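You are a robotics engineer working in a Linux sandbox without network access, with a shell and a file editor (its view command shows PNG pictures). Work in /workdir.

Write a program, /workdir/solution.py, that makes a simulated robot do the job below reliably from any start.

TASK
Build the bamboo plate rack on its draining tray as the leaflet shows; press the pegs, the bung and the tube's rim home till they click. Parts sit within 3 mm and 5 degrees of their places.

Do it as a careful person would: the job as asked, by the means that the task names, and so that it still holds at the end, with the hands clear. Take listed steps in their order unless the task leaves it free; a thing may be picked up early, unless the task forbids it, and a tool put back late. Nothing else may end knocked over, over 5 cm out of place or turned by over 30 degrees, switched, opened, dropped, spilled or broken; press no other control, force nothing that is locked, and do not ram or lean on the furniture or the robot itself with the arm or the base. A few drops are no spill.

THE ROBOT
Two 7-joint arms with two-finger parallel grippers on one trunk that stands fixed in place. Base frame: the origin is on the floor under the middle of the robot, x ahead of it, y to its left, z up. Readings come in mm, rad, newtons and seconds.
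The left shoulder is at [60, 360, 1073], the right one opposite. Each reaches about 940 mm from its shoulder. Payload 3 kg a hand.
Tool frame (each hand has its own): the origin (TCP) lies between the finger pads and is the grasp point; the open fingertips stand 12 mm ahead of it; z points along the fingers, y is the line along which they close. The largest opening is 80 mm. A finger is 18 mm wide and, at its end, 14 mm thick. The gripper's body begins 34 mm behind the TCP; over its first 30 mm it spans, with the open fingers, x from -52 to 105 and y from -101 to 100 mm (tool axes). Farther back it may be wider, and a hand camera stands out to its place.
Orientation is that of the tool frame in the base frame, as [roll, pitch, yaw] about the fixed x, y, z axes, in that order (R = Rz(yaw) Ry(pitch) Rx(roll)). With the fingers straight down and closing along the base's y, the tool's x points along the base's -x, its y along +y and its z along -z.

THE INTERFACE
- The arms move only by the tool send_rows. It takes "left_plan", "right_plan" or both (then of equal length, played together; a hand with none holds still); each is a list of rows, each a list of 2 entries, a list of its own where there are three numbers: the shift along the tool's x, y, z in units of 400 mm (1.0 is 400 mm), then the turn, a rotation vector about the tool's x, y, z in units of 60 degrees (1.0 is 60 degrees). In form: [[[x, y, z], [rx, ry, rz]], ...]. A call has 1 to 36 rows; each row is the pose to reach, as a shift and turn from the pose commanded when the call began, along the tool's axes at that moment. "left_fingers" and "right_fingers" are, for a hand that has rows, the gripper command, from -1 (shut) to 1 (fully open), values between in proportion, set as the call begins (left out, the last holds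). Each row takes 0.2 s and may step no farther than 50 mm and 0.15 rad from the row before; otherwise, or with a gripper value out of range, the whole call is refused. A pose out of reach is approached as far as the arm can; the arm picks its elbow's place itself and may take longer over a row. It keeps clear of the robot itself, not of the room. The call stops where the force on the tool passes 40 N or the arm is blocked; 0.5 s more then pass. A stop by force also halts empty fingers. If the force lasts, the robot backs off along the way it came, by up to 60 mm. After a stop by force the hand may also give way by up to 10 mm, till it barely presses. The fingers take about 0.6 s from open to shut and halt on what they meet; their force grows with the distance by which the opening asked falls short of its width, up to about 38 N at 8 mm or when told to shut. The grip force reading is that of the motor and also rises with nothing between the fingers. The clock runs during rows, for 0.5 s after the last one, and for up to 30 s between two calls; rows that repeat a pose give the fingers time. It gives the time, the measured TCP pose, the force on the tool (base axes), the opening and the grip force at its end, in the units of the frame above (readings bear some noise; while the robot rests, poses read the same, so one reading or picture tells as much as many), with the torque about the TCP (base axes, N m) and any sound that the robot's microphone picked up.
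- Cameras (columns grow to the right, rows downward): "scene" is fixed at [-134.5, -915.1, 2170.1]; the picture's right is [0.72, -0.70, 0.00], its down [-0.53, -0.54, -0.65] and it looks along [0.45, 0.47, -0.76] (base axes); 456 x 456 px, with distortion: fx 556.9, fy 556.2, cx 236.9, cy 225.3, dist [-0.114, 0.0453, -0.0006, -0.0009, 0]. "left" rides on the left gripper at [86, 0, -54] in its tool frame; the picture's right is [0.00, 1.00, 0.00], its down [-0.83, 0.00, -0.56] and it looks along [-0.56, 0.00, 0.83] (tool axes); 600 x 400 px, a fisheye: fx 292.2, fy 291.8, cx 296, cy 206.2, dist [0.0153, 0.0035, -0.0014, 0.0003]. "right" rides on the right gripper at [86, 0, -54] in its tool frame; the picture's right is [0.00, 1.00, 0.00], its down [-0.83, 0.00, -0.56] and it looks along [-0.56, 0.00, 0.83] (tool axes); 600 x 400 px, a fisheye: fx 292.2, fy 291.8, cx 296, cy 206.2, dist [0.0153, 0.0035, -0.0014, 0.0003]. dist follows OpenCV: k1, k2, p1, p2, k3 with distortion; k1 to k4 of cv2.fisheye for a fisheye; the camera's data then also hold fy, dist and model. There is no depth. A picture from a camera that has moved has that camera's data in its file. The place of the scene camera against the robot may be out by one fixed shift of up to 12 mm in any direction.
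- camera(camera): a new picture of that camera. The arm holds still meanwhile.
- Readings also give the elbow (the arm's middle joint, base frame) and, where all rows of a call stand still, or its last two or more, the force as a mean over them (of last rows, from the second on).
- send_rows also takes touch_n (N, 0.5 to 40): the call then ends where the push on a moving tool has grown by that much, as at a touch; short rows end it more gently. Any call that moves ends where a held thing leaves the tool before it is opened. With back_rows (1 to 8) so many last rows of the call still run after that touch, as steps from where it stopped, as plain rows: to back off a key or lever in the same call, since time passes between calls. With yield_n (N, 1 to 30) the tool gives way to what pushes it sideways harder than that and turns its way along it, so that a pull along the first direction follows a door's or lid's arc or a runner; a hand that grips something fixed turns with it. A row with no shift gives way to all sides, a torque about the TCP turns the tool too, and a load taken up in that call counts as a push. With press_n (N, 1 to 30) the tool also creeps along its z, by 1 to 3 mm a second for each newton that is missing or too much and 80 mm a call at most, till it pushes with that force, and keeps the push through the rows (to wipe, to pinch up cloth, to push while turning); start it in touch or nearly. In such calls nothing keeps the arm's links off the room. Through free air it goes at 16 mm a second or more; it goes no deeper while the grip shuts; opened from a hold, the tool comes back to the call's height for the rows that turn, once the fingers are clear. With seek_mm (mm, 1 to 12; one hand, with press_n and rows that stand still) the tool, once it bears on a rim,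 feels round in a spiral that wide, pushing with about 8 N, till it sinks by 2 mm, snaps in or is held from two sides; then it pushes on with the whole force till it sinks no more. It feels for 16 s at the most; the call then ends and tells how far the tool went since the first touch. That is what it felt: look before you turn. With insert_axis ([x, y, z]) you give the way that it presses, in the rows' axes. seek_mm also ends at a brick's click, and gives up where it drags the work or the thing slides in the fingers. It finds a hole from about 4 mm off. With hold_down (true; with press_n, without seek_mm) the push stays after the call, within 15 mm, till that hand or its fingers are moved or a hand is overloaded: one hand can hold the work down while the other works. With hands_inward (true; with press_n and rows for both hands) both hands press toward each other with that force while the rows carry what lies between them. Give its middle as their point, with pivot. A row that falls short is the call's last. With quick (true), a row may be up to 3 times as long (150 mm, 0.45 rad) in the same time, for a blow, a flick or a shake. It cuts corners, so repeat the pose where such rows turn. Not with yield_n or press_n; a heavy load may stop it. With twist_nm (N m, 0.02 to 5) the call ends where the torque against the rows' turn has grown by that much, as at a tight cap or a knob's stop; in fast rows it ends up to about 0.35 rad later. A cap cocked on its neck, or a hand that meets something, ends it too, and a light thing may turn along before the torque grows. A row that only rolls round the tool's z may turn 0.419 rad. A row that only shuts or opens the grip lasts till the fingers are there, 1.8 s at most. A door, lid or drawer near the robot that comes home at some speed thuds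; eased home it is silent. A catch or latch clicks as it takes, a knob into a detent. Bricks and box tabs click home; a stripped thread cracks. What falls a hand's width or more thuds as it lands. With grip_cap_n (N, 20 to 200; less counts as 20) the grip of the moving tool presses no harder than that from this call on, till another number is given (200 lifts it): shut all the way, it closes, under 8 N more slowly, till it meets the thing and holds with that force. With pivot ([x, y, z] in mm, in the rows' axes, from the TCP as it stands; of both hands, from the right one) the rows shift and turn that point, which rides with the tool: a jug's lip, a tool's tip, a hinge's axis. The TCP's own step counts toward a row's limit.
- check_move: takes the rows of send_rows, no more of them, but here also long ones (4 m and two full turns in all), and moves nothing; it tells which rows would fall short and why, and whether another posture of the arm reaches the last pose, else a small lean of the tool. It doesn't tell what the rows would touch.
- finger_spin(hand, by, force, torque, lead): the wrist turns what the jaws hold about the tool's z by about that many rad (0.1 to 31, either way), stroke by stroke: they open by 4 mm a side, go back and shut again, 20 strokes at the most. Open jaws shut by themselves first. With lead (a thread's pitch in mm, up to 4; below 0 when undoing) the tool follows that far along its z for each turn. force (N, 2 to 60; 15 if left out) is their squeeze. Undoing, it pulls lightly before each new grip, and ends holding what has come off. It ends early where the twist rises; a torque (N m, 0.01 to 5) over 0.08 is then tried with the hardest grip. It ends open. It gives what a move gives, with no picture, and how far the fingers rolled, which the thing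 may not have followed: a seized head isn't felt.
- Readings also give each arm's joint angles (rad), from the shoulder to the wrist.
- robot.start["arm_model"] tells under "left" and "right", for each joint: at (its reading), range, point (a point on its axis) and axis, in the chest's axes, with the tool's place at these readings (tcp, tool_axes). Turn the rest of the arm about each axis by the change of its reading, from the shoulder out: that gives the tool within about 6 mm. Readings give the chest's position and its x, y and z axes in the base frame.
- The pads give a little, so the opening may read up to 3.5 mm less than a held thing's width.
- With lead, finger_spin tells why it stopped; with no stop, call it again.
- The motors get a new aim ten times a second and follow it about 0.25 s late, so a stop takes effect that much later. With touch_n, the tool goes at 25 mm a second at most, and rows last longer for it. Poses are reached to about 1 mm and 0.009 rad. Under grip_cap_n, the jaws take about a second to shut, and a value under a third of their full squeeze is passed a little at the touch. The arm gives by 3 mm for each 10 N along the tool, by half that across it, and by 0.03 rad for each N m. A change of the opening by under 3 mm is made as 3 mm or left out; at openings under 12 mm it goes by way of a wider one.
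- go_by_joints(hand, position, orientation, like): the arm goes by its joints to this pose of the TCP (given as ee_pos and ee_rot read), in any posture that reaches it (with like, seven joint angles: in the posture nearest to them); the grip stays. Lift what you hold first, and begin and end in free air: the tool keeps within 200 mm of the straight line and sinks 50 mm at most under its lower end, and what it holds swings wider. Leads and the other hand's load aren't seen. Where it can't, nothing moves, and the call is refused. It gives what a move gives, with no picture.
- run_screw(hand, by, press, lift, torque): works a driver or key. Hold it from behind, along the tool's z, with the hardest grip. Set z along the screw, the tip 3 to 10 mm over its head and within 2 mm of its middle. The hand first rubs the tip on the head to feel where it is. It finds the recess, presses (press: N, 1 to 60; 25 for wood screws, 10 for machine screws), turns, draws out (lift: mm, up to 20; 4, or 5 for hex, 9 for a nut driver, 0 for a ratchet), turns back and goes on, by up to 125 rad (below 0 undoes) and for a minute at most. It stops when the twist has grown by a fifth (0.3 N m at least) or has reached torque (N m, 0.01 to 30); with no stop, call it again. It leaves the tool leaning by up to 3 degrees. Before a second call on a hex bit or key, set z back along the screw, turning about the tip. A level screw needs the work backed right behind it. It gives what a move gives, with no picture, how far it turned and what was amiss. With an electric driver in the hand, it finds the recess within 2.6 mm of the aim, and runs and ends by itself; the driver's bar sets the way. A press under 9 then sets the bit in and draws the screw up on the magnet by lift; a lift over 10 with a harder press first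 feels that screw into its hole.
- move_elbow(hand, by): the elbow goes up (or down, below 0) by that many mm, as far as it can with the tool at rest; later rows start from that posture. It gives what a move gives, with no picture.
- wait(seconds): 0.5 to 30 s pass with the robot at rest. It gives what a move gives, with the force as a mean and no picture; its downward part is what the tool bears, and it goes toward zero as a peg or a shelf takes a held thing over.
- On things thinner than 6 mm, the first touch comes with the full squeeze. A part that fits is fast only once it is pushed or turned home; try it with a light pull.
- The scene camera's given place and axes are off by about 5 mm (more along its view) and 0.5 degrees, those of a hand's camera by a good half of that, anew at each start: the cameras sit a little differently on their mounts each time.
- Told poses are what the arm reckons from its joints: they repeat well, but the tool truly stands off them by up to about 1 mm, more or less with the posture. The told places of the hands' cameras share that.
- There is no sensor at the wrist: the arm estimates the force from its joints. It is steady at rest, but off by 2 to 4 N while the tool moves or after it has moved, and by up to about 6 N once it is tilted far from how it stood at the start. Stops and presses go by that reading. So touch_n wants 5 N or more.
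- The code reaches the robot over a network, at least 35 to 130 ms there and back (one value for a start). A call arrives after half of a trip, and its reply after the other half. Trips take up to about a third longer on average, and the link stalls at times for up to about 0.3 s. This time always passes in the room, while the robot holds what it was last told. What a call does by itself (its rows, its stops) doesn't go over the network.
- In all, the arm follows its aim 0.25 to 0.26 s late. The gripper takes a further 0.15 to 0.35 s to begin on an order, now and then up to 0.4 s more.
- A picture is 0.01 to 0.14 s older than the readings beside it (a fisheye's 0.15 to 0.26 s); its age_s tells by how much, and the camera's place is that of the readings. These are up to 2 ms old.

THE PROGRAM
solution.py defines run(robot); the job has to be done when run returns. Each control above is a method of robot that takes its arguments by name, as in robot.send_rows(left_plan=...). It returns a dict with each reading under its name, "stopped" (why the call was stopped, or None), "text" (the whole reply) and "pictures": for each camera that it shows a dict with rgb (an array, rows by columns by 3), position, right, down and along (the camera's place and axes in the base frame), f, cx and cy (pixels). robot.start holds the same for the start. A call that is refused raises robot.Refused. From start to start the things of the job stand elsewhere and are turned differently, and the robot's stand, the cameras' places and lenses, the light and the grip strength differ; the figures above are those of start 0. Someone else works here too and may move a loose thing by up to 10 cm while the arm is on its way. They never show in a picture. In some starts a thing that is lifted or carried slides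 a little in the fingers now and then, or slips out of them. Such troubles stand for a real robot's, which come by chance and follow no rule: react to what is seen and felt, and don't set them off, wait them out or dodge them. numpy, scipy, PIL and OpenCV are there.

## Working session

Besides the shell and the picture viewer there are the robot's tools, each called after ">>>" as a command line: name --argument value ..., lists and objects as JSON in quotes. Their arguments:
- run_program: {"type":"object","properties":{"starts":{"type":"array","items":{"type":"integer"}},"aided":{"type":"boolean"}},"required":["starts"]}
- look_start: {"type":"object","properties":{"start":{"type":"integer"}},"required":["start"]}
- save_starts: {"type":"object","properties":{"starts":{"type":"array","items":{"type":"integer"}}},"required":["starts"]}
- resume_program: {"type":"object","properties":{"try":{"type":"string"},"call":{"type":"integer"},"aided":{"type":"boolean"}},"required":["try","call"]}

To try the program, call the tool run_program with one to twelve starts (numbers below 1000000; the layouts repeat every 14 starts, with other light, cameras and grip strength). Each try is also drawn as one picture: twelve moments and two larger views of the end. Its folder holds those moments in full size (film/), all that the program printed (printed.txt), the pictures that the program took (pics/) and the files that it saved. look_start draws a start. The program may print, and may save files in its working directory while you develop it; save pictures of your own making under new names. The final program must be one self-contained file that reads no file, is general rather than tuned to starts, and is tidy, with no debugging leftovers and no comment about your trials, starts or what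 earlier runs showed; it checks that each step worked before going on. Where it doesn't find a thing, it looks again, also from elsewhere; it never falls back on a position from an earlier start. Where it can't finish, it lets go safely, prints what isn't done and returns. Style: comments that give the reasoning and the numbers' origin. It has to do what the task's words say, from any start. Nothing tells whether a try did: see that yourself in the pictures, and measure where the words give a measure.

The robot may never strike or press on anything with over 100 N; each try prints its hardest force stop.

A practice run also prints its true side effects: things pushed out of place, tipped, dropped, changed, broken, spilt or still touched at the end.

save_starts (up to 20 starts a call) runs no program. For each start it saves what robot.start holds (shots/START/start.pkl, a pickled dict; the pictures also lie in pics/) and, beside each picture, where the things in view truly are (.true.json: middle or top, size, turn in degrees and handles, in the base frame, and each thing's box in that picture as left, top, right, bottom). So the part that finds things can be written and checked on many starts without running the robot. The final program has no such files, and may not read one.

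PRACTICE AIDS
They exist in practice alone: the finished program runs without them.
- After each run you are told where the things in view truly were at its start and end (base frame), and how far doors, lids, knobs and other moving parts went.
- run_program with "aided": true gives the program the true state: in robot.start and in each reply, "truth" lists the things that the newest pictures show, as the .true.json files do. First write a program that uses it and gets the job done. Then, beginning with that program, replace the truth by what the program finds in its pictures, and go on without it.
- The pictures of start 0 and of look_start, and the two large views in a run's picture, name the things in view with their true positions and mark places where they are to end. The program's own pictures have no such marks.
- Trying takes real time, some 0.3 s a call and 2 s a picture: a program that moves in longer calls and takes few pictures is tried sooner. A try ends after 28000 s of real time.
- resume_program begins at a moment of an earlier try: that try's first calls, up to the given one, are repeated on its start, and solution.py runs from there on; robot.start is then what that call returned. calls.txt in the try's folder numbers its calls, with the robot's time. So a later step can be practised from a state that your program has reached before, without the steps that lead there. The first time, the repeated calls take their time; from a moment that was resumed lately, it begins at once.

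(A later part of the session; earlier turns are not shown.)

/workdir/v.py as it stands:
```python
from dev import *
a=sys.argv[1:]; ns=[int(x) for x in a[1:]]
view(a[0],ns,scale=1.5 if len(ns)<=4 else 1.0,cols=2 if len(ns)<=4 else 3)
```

```bash
cd /workdir && ./lg 025 200 | grep -v '^ fits\|^search' | cut -c1-200 | head -220
```

```text
surveyed all pic29
plan bung right 0.11 [30.01 27. -0. ] [44.1 27. 0. ] [0. 0. 24.28] [707.88 -189.24 753. ] [-0. 0. 1.] True
refit bung True ([-2.1 1.57 -0. ] [-0. -0. -0.]) pic31
gripped 19.40 ([0.26 0.13 0.22] [-0.09 0.22 0.01])
refit tray True ([-2.37 -0.14 -0. ] [-0. 0. -0.07]) pic36
held bung 0.86 ([0.66 2.42 -0.28] [0.07 -0.03 0. ]) pic36
sight bung ([0.02 0.29 -0.01] [-0. -0. -0.]) ([0.01 -0.02 -0. ] [0. -0. 0.02]) (0.85 26.48) (0.97 79.10) pic36
sight bung ([0.03 -0.21 -0.01] [0.03 0. -0. ]) ([-0.41 0.03 -0. ] [0. -0. 0.]) (0.93 27.30) (0.98 80.97) pic39
 #41 t98.2 send r n14 {'touch_n': 7} p[707.4 -188.9 769.5] F[0. -0.7 -0.8] q3=0.15 gap20.3 row 13: TOUCH
tap bung 2.21 [0. 0.] [0.28 0.58]
 #42 t100.5 send r n12 {'touch_n': 15} p[707.9 -188.8 769.5] F[-0.5 -0.2 -0.7] q3=0.15 gap20.3 row 8: TOUCH
pressed bung 15 2.21 0
 #43 t103.4 send r n17 {'touch_n': 24} p[708.3 -188.5 769.2] F[-0.9 -0.7 1.4] q3=0.15 gap20.3 row 12: TOUCH
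pressed bung 24 1.91 0
 #44 t107.4 send r n20 {'touch_n': 34} p[710.9 -188.4 767.2] F[0. -1.1 3. ] q3=0.15 gap20.3 heard: snap | row 17: TOUCH
pressed bung 34 -0.08 1
refit tray True ([-1.22 2.41 0. ] [-0. -0. 0.48]) pic47
placed bung 0.46 ([0.42 0.2 0. ] [0.05 -0.12 0. ]) 1.00 pic47
plan foot left 0.62 [-104.44 0. -0. ] [-180.49 -0. -6. ] [0. 0. 20.] [764.84 69.37 755.5 ] [-0. 0. 1.] True
refit foot True ([-0.94 0.31 -0. ] [0. -0. -0.12]) pic51
gripped 19.40 ([-0.01 0.29 -0. ] [0.02 -0. 0.27])
refit tray True ([-0.07 -0.68 0. ] [-0. 0. -0.62]) pic56
held foot 0.91 ([0.48 -1.28 -2.24] [0.03 0.2 0.02]) pic56
sight foot ([0.12 -0.1 -0.46] [0.04 -0.07 0.03]) ([0.09 0.01 0. ] [0. 0. -0.05]) (0.94 74.72) (0.94 51.59) pic56
 #59 t137.2 send l n12 {'touch_n': 7} p[765. 68.6 771.1] F[-0.7 -0.6 0.1] q3=0.24 gap19.4 row 7: TOUCH
tap foot 6.65 [0. 0.] [-0.1 -0.19]
 #61 t140.5 send l n12 {'touch_n': 7} p[765.1 69.3 771. ] F[1.2 0.7 -0.9] q3=0.24 gap19.4 row 7: TOUCH
tap foot 6.55 [-0.59 0.54] [-0. 0.5]
 #63 t143.8 send l n12 {'touch_n': 7} p[766.1 67.3 770.8] F[0.5 1.6 1.5] q3=0.24 gap19.4 row 8: TOUCH
tap foot 6.35 [0.1 -1.13] [1.04 -1.5 ]
 #65 t147.0 send l n12 {'touch_n': 7} p[766.6 69.3 771. ] F[-0.8 -0.4 -1.3] q3=0.24 gap19.4 row 7: TOUCH
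tap foot 6.55 [0.84 1.1 ] [1.5 0.5]
 #67 t150.8 send l n12 {'touch_n': 7} p[763.4 67.4 769.4] F[0.2 0.8 -0.4] q3=0.24 gap19.4 row 10: TOUCH
tap foot 4.95 [-1.58 -0.28] [-1.74 -1.36]
 #69 t154.2 send l n12 {'touch_n': 7} p[767.7 67.6 770.6] F[0.4 0.2 0. ] q3=0.24 gap19.4 row 8: TOUCH
tap foot 6.16 [1.51 -0.96] [2.84 -1.13]
 #71 t157.8 send l n12 {'touch_n': 7} p[765.5 69.9 771. ] F[0.3 0.3 -0.3] q3=0.24 gap19.4 row 8: TOUCH
tap foot 6.55 [-0.51 1.89] [0.49 1.04]
 #73 t160.9 send l n12 {'touch_n': 7} p[764.9 66.3 770.6] F[0.3 0.4 -0.2] q3=0.24 gap19.4 row 7: TOUCH
tap foot 6.15 [-0.98 -1.88] [-0.07 -2.56]
refit tray True ([0.97 -0.29 0. ] [-0. 0. 0.29]) pic76
held foot 0.88 ([1.18 -1.14 -1.08] [0.04 -0.04 0.07]) pic76
sight foot ([0.06 -0.08 -0.22] [0.06 -0.04 0.01]) ([-0.1 0.04 0. ] [0. 0. 0.11]) (0.88 70.06) (0.98 48.87) pic76
 #79 t170.2 send l n12 {'touch_n': 7} p[763.5 67.5 769.8] F[0.1 0.6 0.3] q3=0.25 gap19.4 row 8: TOUCH
tap foot 5.35 [0. 0.] [0.04 -0.31]
 #81 t173.9 send l n12 {'touch_n': 7} p[763.7 68. 769.6] F[-0.4 0.2 -1. ] q3=0.25 gap19.4 row 10: TOUCH
tap foot 5.15 [-0.59 0.54] [0.32 0.09]
 #83 t177.4 send l n12 {'touch_n': 7} p[764.9 66.2 769.5] F[0.6 0.4 -0.4] q3=0.24 gap19.4 row 8: TOUCH
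tap foot 5.05 [0.1 -1.13] [1.51 -1.56]
 #85 t181.0 send l n12 {'touch_n': 7} p[764.8 68.3 769.8] F[-1.1 1.2 -0.1] q3=0.25 gap19.4 row 9: TOUCH
tap foot 5.35 [0.84 1.1 ] [1.42 0.41]
 #87 t184.1 send l n12 {'touch_n': 7} p[762. 67. 770.5] F[-0.3 1.3 0.4] q3=0.25 gap19.4 row 7: TOUCH
tap foot 6.04 [-1.58 -0.28] [-1.66 -0.8 ]
 #89 t187.3 send l n12 {'touch_n': 7} p[764.3 66.9 769.4] F[-1. 1.8 0.9] q3=0.25 gap19.4 row 7: TOUCH
tap foot 4.95 [1.51 -0.96] [0.92 -1.01]
 #91 t190.7 send l n12 {'touch_n': 7} p[763.6 69.9 770.5] F[0.5 0.6 -1. ] q3=0.25 gap19.4 row 8: TOUCH
tap foot 6.04 [-0.51 1.89] [0.08 2.1 ]
 #93 t194.4 send l n12 {'touch_n': 7} p[762.8 66.4 768.5] F[0.1 1.9 -0.6] q3=0.25 gap19.4 row 9: TOUCH
tap foot 4.04 [-0.98 -1.88] [-0.68 -1.53]
refit tray True ([1.71 0.82 -0. ] [0. 0. -0.11]) pic96
held foot 0.86 ([0.63 -1.41 -1.55] [0.04 2. -0.02]) pic96
sight foot ([0.08 -0.03 -0.12] [0.06 0.1 0. ]) ([-0.07 -0.17 0. ] [0. -0. 0.08]) (0.90 72.86) (0.98 48.40) pic96
 #99 t204.3 send l n12 {'touch_n': 7} p[764.1 66.3 767.5] F[-0.3 0.8 0.2] q3=0.25 gap19.4 row 10: TOUCH
tap foot 3.09 [0. 0.] [-0.19 0.11]
 #101 t208.4 send l n12 {'touch_n': 7} p[764. 66. 767.6] F[-1.8 1.6 -0.8] q3=0.25 gap19.4 row 11: TOUCH
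tap foot 3.19 [-0.59 0.54] [-0.23 -0.12]
 #103 t212.7 send l n12 {'touch_n': 7} p[764.4 65.4 765.2] F[-1.4 1.8 0.7] q3=0.24 gap19.4 row 12: TOUCH
tap foot 0.81 [0.1 -1.13] [0.44 -0.75]
refit tray True ([0.01 0.41 -0. ] [-0. -0. 0.14]) pic106
placed foot 0.83 ([0.24 0.31 -0.59] [0.1 0.06 -0.23]) 0.90 pic106
plan foot left 0.21 [-125. 34. 0.] [-180.51 34. -0. ] [-15. 0. 22.98] [763.95 -125.49 755.5 ] [-0. 0. 1.] True
refit foot True ([-0.82 -0.78 -0. ] [0. 0. 0.04]) pic108
gripped 19.40 ([0.08 0.37 0.03] [0.19 0.09 0.03])
refit tray True ([0.18 -0.11 0. ] [-0. 0. 0.05]) pic114
held foot 0.97 ([0.51 -1.43 -0.74] [-0.07 0.12 -0.09]) pic114
sight foot ([0.23 -0.13 -0.37] [-0.1 -0.01 -0. ]) ([0.05 -0.1 0. ] [0. 0. 0.01]) (0.97 77.92) (0.96 135.80) pic114
 #117 t239.4 send l n12 {'touch_n': 7} p[748.9 -124.2 767. ] F[0.9 2.1 -0.2] q3=0.07 gap19.4 row 12: TOUCH
tap foot 0.54 [0. 0.] [0.73 -0.11]
refit tray True ([-0.74 0.1 0. ] [-0. -0. -0.04]) pic120
placed foot 0.89 ([0.12 0.73 -0.39] [0.08 -0.02 0.05]) 0.99 pic120
plan rail left 1.37 [-18.45 0. 0. ] [-90.48 0. 6. ] [-75. 0. 18.] [802.8 -30.11 764.51] [-0. -0. 1.] True
refit rail True ([-0.95 -0.43 -0. ] [0. 0. -0.01]) pic123
gripped 21.60 ([0.43 0.06 0.1 ] [0.02 0.11 -0.1 ])
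refit tray True ([-0.52 -0.32 -0. ] [-0. -0. -0.06]) pic129
held rail 0.95 ([2.4 -0.5 -0.1] [-0.01 -0.1 0.02]) pic129
sight rail ([0.9 0.07 0. ] [-0.05 -0.11 0.04]) ([0.03 0.07 -0. ] [-0. -0. -0.02]) (0.92 65.85) (0.63 119.59) pic129
 #132 t272.6 send l n20 {'touch_n': 7} p[802.6 48.9 782.9] F[0.9 0.6 1.6] q3=0.09 gap21.8 row 11: TOUCH
tap rail 10.07 [0. 0.] [0.49 0.35]
 #134 t276.8 send l n20 {'touch_n': 7} p[801.7 48.8 782.8] F[-0.3 0.4 -0.1] q3=0.08 gap21.8 row 11: TOUCH
tap rail 9.66 [-0.59 0.54] [-0.41 0.32]
 #136 t282.6 send l n20 {'touch_n': 7} p[802.6 47. 772.9] F[-0.4 1.4 0.5] q3=0.09 gap21.8 row 19: TOUCH
tap rail 0.14 [0.1 -1.13] [0.45 -1.57]
refit tray True ([0.55 0.06 -0. ] [-0. -0. 0.11]) pic139
placed rail 0.50 ([-0.15 -0.05 -0.43] [-0.03 0.02 0.05]) 0.96 pic139
plan rail left 0.02 [0.48 0. 0. ] [-90.55 -0. -0. ] [0. 0. 18.] [726.63 -29.78 764.51] [0. -0. 1.] True
refit rail True ([-0.78 -1.15 -0. ] [0. 0. 0.04]) pic142
gripped 21.80 ([0.56 -0.39 0.4 ] [0.09 -0.29 -0.21])
refit tray True ([-0.13 -0.42 -0. ] [-0. -0. -0.09]) pic148
held rail 0.63 ([2.05 -0.21 0.25] [0.01 1.22 -0.1 ]) pic148
sight rail ([0.8 -0.18 0.04] [0.02 -0.91 0.13]) ([0.08 0.32 -0. ] [0. -0. 0.04]) (0.76 160.19) (1.00 83.54) pic148
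 #151 t314.5 send l n20 {'touch_n': 7} p[727.6 -26.8 774.4] F[-0.1 0.9 0.6] q3=0.17 gap21.8 row 18: TOUCH
tap rail 2.90 [0. 0.] [0.55 -0.06]
 #153 t320.6 send l n20 {'touch_n': 7} p[726.9 -26.3 774.3] F[1.3 1.2 -0.1] q3=0.17 gap21.8 row 18: TOUCH
tap rail 2.79 [-0.59 0.54] [-0.15 0.48]
 #155 t325.5 send l n20 {'touch_n': 7} p[727.1 -28. 780.4] F[0.3 -0.8 0.1] q3=0.17 gap21.8 row 12: TOUCH
tap rail 8.89 [0.1 -1.13] [0.2 -1.24]
 #157 t331.2 send l n20 {'touch_n': 7} p[728.8 -26.4 774.3] F[0.9 0.9 0.2] q3=0.17 gap21.8 row 18: TOUCH
tap rail 2.79 [0.84 1.1 ] [1.71 0.38]
 #159 t335.8 send l n20 {'touch_n': 7} p[725.4 -27.1 782.2] F[0.3 0.5 -0.7] q3=0.17 gap21.8 row 11: TOUCH
tap rail 10.69 [-1.58 -0.28] [-1.55 -0.34]
 #161 t340.4 send l n20 {'touch_n': 7} p[728.7 -27.4 778.5] F[-0.3 1.2 -1.6] q3=0.17 gap21.8 row 13: TOUCH
tap rail 6.99 [1.51 -0.96] [1.71 -0.62]
 #163 t345.1 send l n20 {'touch_n': 7} p[727.3 -24.9 780.2] F[-0.9 1.8 0.7] q3=0.18 gap21.8 row 12: TOUCH
tap rail 8.70 [-0.51 1.89] [0.25 1.84]
 #165 t349.9 send l n20 {'touch_n': 7} p[726.5 -27.7 779. ] F[-1.2 0.8 0.7] q3=0.18 gap21.8 row 13: TOUCH
tap rail 7.50 [-0.98 -1.88] [-0.55 -0.96]
refit tray True ([0.77 -0.89 -0. ] [0. -0. 0.29]) pic168
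held rail 0.76 ([2.67 -0.01 -2.82] [0.01 0.18 0.09]) pic168
sight rail ([0.25 -0.11 0.68] [0.05 -0.04 0.02]) ([0.05 0.81 -0. ] [0. -0. -0.24]) (0.74 160.72) (0.99 88.18) pic168
 #171 t363.0 send l n20 {'touch_n': 7} p[726.7 -27.5 774.3] F[-1.5 0.1 1.2] q3=0.18 gap21.8 row 18: TOUCH
tap rail 2.80 [0. 0.] [0.26 0.15]
 #173 t368.6 send l n20 {'touch_n': 7} p[726.1 -27.5 774.2] F[-1.1 2.8 1.4] q3=0.18 gap21.8 row 16: TOUCH
tap rail 2.70 [-0.59 0.54] [-0.34 0.13]
 #175 t373.7 send l n20 {'touch_n': 7} p[726.9 -28.1 779.2] F[-0.4 2.5 -0.8] q3=0.18 gap21.8 row 13: TOUCH
tap rail 7.70 [0.1 -1.13] [0.5 -0.45]
 #177 t379.4 send l n20 {'touch_n': 7} p[727.7 -26.9 774.3] F[-1.3 1.4 -0.4] q3=0.18 gap21.8 row 18: TOUCH
tap rail 2.80 [0.84 1.1 ] [1.25 0.77]
 #179 t383.7 send l n20 {'touch_n': 7} p[725.6 -27.8 782.4] F[-0.3 1.1 1. ] q3=0.18 gap21.8 row 10: TOUCH
tap rail 10.89 [-1.58 -0.28] [-1.02 -0.08]
 #181 t388.1 send l n20 {'touch_n': 7} p[728.3 -28.2 779.7] F[-1.2 1.2 -0.2] q3=0.19 gap21.8 row 12: TOUCH
tap rail 8.22 [1.51 -0.96] [1.74 -0.68]
 #183 t393.1 send l n20 {'touch_n': 7} p[726. -25.6 778.6] F[-1.1 1.3 0.2] q3=0.18 gap21.8 row 14: TOUCH
tap rail 7.11 [-0.51 1.89] [-0.48 1.98]
 #185 t397.6 send l n20 {'touch_n': 7} p[725.7 -30.1 780.3] F[1. -0.5 0.7] q3=0.17 gap21.8 row 11: TOUCH
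tap rail 8.75 [-0.98 -1.88] [-0.78 -2.11]
refit tray True ([-0.8 -0.88 -0. ] [0. -0. 0.21]) pic188
held rail 0.63 ([1.49 -0.34 -1.4 ] [0.03 0.08 -0.29]) pic188
sight rail ([2.01 -0.18 -0.72] [0.04 -0.99 0.28]) ([-0.09 0.59 -0. ] [0. -0. -0.2]) (0.73 159.50) (0.99 85.52) pic188
 #191 t410.5 send l n20 {'touch_n': 7} p[726.8 -26.4 774.1] F[-1.9 2.6 0.2] q3=0.18 gap21.8 row 18: TOUCH
tap rail 2.51 [0. 0.] [0.33 0.28]
refit tray True ([-0.55 0.51 -0. ] [-0. -0. 0.02]) pic194
placed rail 0.85 ([-0.6 0.25 0.08] [0. -0.06 -0.15]) 0.83 pic194
plan peg right 0.13 [104.16 27. 0. ] [179.6 27. 0. ] [0. 0. 64.78] [802.87 41.56 803.24] [-0. 0. 1.] True
refit holder True ([-1.09 0.57 -0. ] [0. -0. 0.13]) pic197
gripped 12.00 ([0.13 -0.35 0.49] [0.06 -0.01 -0.18])
refit tray True ([-2.13 1.16 0. ] [-0. -0. 0.15]) pic203
held peg 0.73 ([1.15 -2.03 -1.03] [-0.13 -0.05 0. ]) pic203
sight peg ([0.25 -0.3 -0. ] [-0.08 0.09 -0. ]) ([0.32 -0.03 -0. ] [0. 0. -0.13]) (0.71 25.36) (0.87 184.54) pic203
sight peg ([0.28 -0.27 -0. ] [0.04 0.04 0. ]) ([0.09 -0.14 -0. ] [0. 0. -0.07]) (0.89 7.44) (0.87 142.65) pic206
 #208 t445.7 send r n17 {'touch_n': 7} p[801.7 43.1 833.7] F[0.3 -0.2 -0.2] q3=0.40 gap12.0 row 15: TOUCH
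tap peg 4.92 [0. 0.] [0.28 -0.01]
 #209 t449.5 send r n15 {'touch_n': 15} p[801.8 43.4 828.2] F[-0.2 -0.4 -0.9] q3=0.39 gap12.0 heard: snap | row 15: TOUCH
pressed peg 15 -0.56 1
refit tray True ([-0.04 0.09 0. ] [-0. -0. 0.07]) pic212
placed peg 0.60 ([-0.04 -0.25 -0.24] [0.19 0.17 -0. ]) 0.73 pic212
PEG 0 0 True
plan peg right 0.86 [134.28 20. -0. ] [194.6 19.99 0. ] [0. 0. 64.35] [804.08 8.46 803.24] [-0. 0. 1.] True
refit holder True ([0.64 -0.54 -0. ] [0. 0. 0.03]) pic214
gripped 12.00 ([-0.34 -0.47 0.36] [-0.14 -0.18 -0.18])
refit tray True ([0.03 -0.34 -0. ] [-0. -0. -0.01]) pic220
held peg 0.58 ([1.41 -0.87 -1.03] [-0.11 0. 0. ]) pic220
sight peg ([0.23 -0.16 0. ] [-0.08 0.07 -0. ]) ([0.28 -0.02 -0. ] [0. 0. -0.05]) (0.56 23.28) (0.93 185.66) pic220
sight peg ([0.11 -0.41 -0.01] [0.04 0.01 -0. ]) ([-0.03 0.1 -0. ] [0. 0. 0.03]) (0.96 11.64) (0.90 246.44) pic223
 #225 t477.4 send r n17 {'touch_n': 7} p[802.7 7.7 838.6] F[2. 0.3 -1.5] q3=0.52 gap12.0 row 10: TOUCH
tap peg 10.26 [0. 0.] [0.67 0.13]
 #227 t480.8 send r n17 {'touch_n': 7} p[801.2 8.4 839. ] F[0.4 0.9 -0.7] q3=0.51 gap12.0 row 7: TOUCH
tap peg 10.67 [-0.41 0.37] [-0.33 0.44]
 #229 t484.9 send r n17 {'touch_n': 7} p[802. 6.6 834.6] F[0. 1.5 -0.9] q3=0.52 gap12.0 row 12: TOUCH
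tap peg 6.26 [0.07 -0.77] [0.04 -0.96]
 #230 t488.1 send r n16 {'touch_n': 15} p[802.8 7.1 830.4] F[0.2 1.2 -1.8] q3=0.51 gap12.0 heard: snap | row 13: TOUCH
pressed peg 15 2.06 1
refit tray True ([-0.12 0.06 -0. ] [-0. 0. 0.03]) pic233
placed peg 0.77 ([-0.06 -0.39 -0.23] [0.24 0.13 -0. ]) 0.92 pic233
PEG 1 1 True
plan peg right 0.95 [104.31 40. -0. ] [179.6 39.99 0.01] [0. 0. 64.98] [803.83 -27.12 803.24] [-0. 0. 1.] True
refit holder True ([-0.08 0.11 -0. ] [0. 0. -0.24]) pic235
gripped 12.00 ([0.41 0.04 0.31] [-0.13 0.11 0.12])
refit tray True ([0.31 -0.16 -0. ] [-0. -0. -0.08]) pic241
held peg 0.98 ([1.17 0.21 -10.03] [0.02 -0.12 -0. ]) pic241
sight peg ([0.2 -0.03 -0. ] [-0. 0.04 0. ]) ([0.04 -0.21 -0. ] [0. 0. -0.01]) (0.95 11.31) (0.92 157.13) pic241
sight peg ([-0.36 0.93 0.01] [-0.32 -0.12 0. ]) ([-0.33 -0.04 -0. ] [0. 0. -0.03]) (0.52 9.66) (0.93 136.28) pic244
 #246 t517.0 send r n17 {'touch_n': 7} p[804.3 -29.3 841. ] F[-0.2 0.8 0.2] q3=0.14 gap12.0 row 17: TOUCH
tap peg 2.02 [0. 0.] [-0.99 -0.52]
 #247 t519.6 send r n12 {'touch_n': 15} p[804.5 -29. 840.9] F[-0.1 0.4 0.4] q3=0.14 gap12.0 row 10: TOUCH
pressed peg 15 1.92 0
 #248 t523.4 send r n17 {'touch_n': 24} p[804.4 -29.2 838.4] F[0.1 -0.2 0.5] q3=0.13 gap12.0 row 16: TOUCH
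pressed peg 24 -0.59 0
refit tray True ([0.49 0.53 0. ] [-0. -0. -0.02]) pic251
placed peg 0.23 ([0.11 0.16 0.01] [0.03 0.06 0. ]) 0.00 pic251
TROUBLE the peg does not sit right
round view pic254
round view pic256
round view pic258
round view pic260
refit tray True ([-0.23 -0.21 -0. ] [-0. -0. -0.04]) pic260
 trace peg 0.99 [888.27 -49.31 751.46] [0.91 -0.38 -0.17]
found peg ((peg True)) [888.62 -49.39 751.64] [0.98 0. -0.18] pic260
TROUBLE no hand can take the peg
round view pic263
round view pic265
round view pic267
round view pic269
refit tray True ([0.13 0.05 0. ] [-0. 0. -0.06]) pic269
 trace peg 0.99 [888.14 -49.22 751.59] [0.9 -0.41 -0.17]
found peg ((peg True)) [888.13 -49.15 752.08] [0.98 -0. -0.18] pic269
TROUBLE no hand can take the peg
round view pic272
round view pic274
round view pic276
round view pic278
refit tray True ([0.11 -0.03 -0. ] [-0. 0. -0.02]) pic278
 trace peg 0.99 [887.73 -49.88 752.35] [0.91 -0.37 -0.19]
found peg ((peg True)) [888.32 -49.45 751.94] [0.98 0. -0.18] pic278
TROUBLE no hand can take the peg
round view pic281
round view pic283
round view pic285
round view pic287
refit tray True ([0.04 -0.04 0. ] [-0. 0. 0.01]) pic287
 trace peg 0.99 [888.6 -49.72 751.58] [0.91 -0.39 -0.17]
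```

```bash
cd /workdir && ./py v.py 025_start2 241 244 56 96
```

```text
(no output)
```

View /workdir/tmp/a.png

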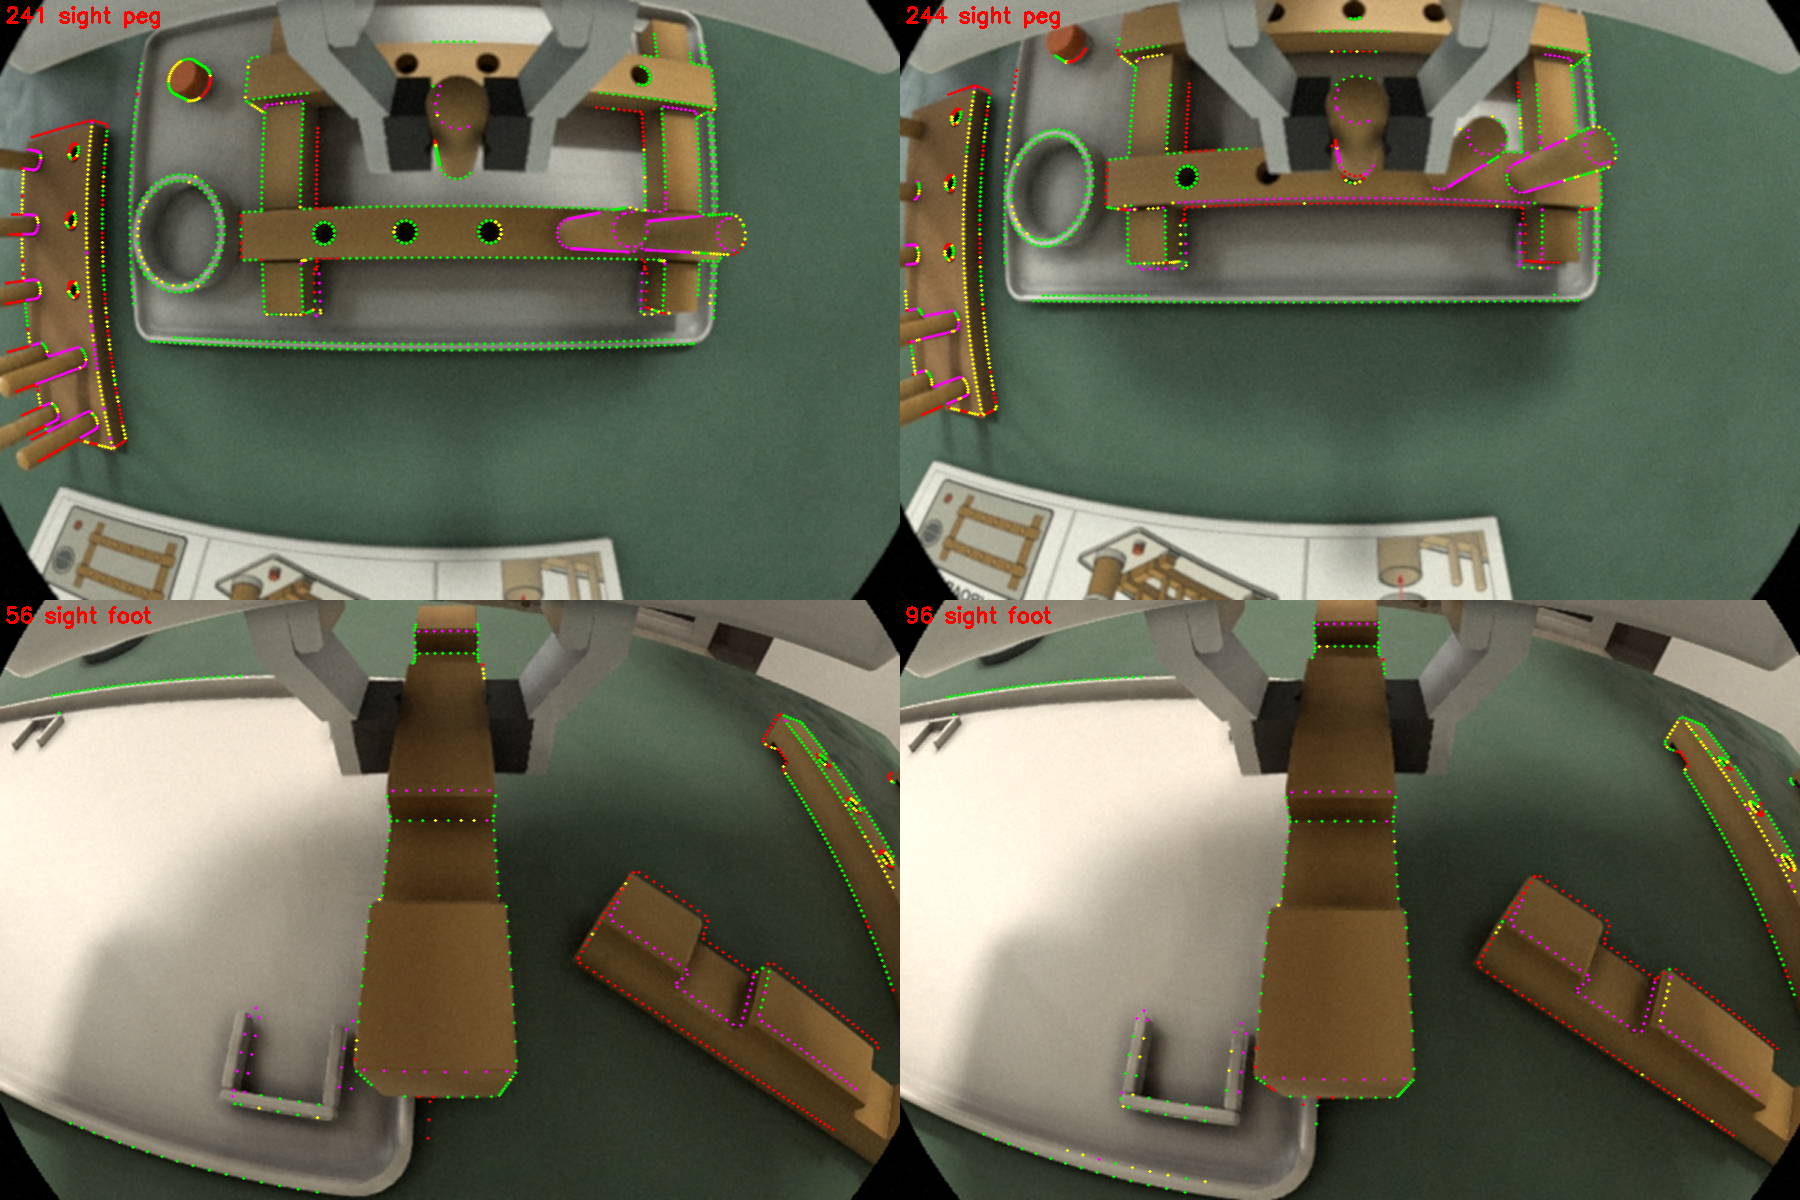

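```bash
cd /workdir && sed -n '/def seek/,/def check_seated/p' old/src4/f_job.py | head -120; grep -n "def " old/src4/f_job.py | head -50
```

```text
19:def miss_of(pose, goal):
25:def note(*words):
30:    def __init__(self, robot):
39:    def held_by(self, arm):
42:    def room_on(self, arm, way):
52:    def travel(self, arm, goal, opening=None, settle=2):
71:    def feel(self, arm, way, **options):
79:    def go(self, arm, way, **options):
86:    def rise(self, arm, by, step=23):
89:    def park(self, arm):
98:    def survey(self):
110:    def take_stock(self, pictures):
129:    def calibrate(self, pictures, reaches):
134:    def refit(self, picture, thing):
151:    def find_again(self, arm, thing):
164:    def still_there(self, arm, thing):
172:    def sight(self, arm, part, seat):
184:    def sits(self, arm, part):
198:    def grasp(self, arm, tool, width):
206:    def take(self, part, plan):
219:    def insert(self, arm, part, seat, place):
223:        def tool_at(height, askew=0.0):
226:        def height():
254:    def put(self, arm, part, seat):
279:    def pull_tray(self, seat):
294:    def install(self, seat, parts):
320:    def loose(self, kind):
323:    def mount(self, kind, base, local):
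329:    def fill(self, rail):
355:    def build(self):
369:def run(robot):
```

```bash
cd /workdir && for r in 022_start3 023_start2 023_start4; do ./lg $r 230 | grep -A14 '^plan rim' | cut -c1-230; echo; done
```

```text
plan rim right 0.00 [11.1 0. 0. ] [0. 0. 14.] True
refit rim ([-1.58 0.11 -0. ] [-0. 0. 0.08]) 1.00 163.21 pic343
gripped 58.90 ([0.03 -0.2 0.4 ] [-0.02 -0.06 0.14])
refit tray ([-1.22 0.05 0. ] [-0. -0. 0.03]) 0.87 138.61 pic349
sight rim ([-2.02 -1.73 -0.01] [-0.16 -0.48 -0.1 ]) ([0.75 -0.05 -0. ] [-0. 0. -0.04]) (0.85 119.94) (0.92 127.37) pic349
ready ([-0.44 0.09 -11.34] [0.11 0.06 -0.12])
 #351 t779.0 send r n13 {'touch_n': 7} p[806.8 -173.8 863.8] F[-1.7 0. 1.2] q3=0.26 gap58.9 row 11: TOUCH
lowered rim 1.64 ([0.2 -0.45 1.64] [-0.11 -0.06 0.12])
 #352 t781.5 send r n12 {'touch_n': 15} p[807.1 -173.8 863.7] F[-1. -0.7 1.7] q3=0.26 gap58.9 row 10: TOUCH
pressed rim 15 1.54 0
 #353 t785.1 send r n16 {'touch_n': 24} p[807.7 -173.5 862.3] F[-1.9 -1. 2.3] q3=0.26 gap58.9 heard: snap | row 15: TOUCH
pressed rim 24 0.14 1
refit tray ([0.12 0.12 -0. ] [0.01 -0. -0.17]) 0.94 154.23 pic356
placed rim 0.39 ([0.12 0.21 0.13] [0.02 0.26 -0.03]) (0.92 125.91) pic356

plan rim right 0.00 [-18.29 0. 0. ] [0. 0. 14.] True
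refit rim ([-1.23 2.79 -0. ] [-0. 0. 2.46]) 1.00 179.69 pic280
gripped 58.90 ([0.16 0.19 -0. ] [-0.09 0.11 -0.04])
refit tray ([-0.03 -2.02 -0. ] [-0. -0. 0.22]) 0.87 142.31 pic287
sight rim ([1.32 0.23 0.22] [-0.02 0.29 -0.2 ]) ([2.31 0.79 -0. ] [-0. 0. -0.08]) (0.85 117.77) (0.94 123.90) pic287
ready ([-0.19 0.43 -11.37] [0.13 -0.06 -0.08])
 #289 t600.3 send r n13 {'touch_n': 7} p[795.1 -188. 864.1] F[0.1 0. 0.1] q3=0.24 gap58.9 row 13: TOUCH
lowered rim 1.87 ([-0.11 -0.73 1.87] [-0.13 -0.06 0.08])
 #290 t603.0 send r n12 {'touch_n': 15} p[794.8 -187.5 864. ] F[1.2 0. 0.6] q3=0.24 gap58.9 row 10: TOUCH
pressed rim 15 1.77 0
 #291 t606.9 send r n16 {'touch_n': 24} p[795.5 -187.5 862.2] F[2.8 0.9 0.7] q3=0.25 gap58.9 heard: snap | row 16: TOUCH
pressed rim 24 -0.03 1
refit tray ([-0.85 -0.34 0. ] [0. -0. -0.09]) 0.97 145.12 pic294
placed rim 0.94 ([-0.56 0.09 0.6 ] [-0.05 0.32 0.11]) (0.86 113.99) pic294

plan rim right 0.00 [38.49 -0. -0. ] [0. 0. 14.] True
refit rim ([0.22 0.9 -0. ] [-0. 0. 1.14]) 1.00 181.17 pic327
gripped 58.90 ([-0.22 -0.69 0.2 ] [-0.02 -0. 0.11])
refit tray ([0.17 1.25 0. ] [-0. -0. -0.18]) 0.93 110.36 pic334
sight rim ([-1.71 0.32 0.1 ] [0.12 -0.78 0.13]) ([-0.94 0.69 -0. ] [-0. -0. -0.13]) (0.61 139.47) (0.91 103.00) pic334
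ready ([-0.63 -0.08 -11.99] [0.12 0.15 -0.31])
 #336 t714.5 send r n13 {'touch_n': 7} p[586.8 -105.6 864.1] F[-2. -0.5 1.5] q3=0.27 gap58.9 row 13: TOUCH
lowered rim 1.88 ([-0.45 -0.07 1.88] [-0.12 0.15 0.31])
 #337 t716.8 send r n12 {'touch_n': 15} p[587.4 -105.4 863.9] F[-2.7 -1.1 3.4] q3=0.27 gap58.9 row 9: TOUCH
pressed rim 15 1.68 0
 #338 t719.9 send r n16 {'touch_n': 24} p[587.6 -105. 862.6] F[-1.3 -1. 2.8] q3=0.27 gap58.9 heard: snap | row 13: TOUCH
pressed rim 24 0.38 1
refit tray ([0.45 -0.57 0. ] [-0. 0. 0.19]) 0.95 102.73 pic341
placed rim 1.04 ([-0.08 0.43 0.59] [0. 0.8 0.34]) (0.78 174.44) pic341
```

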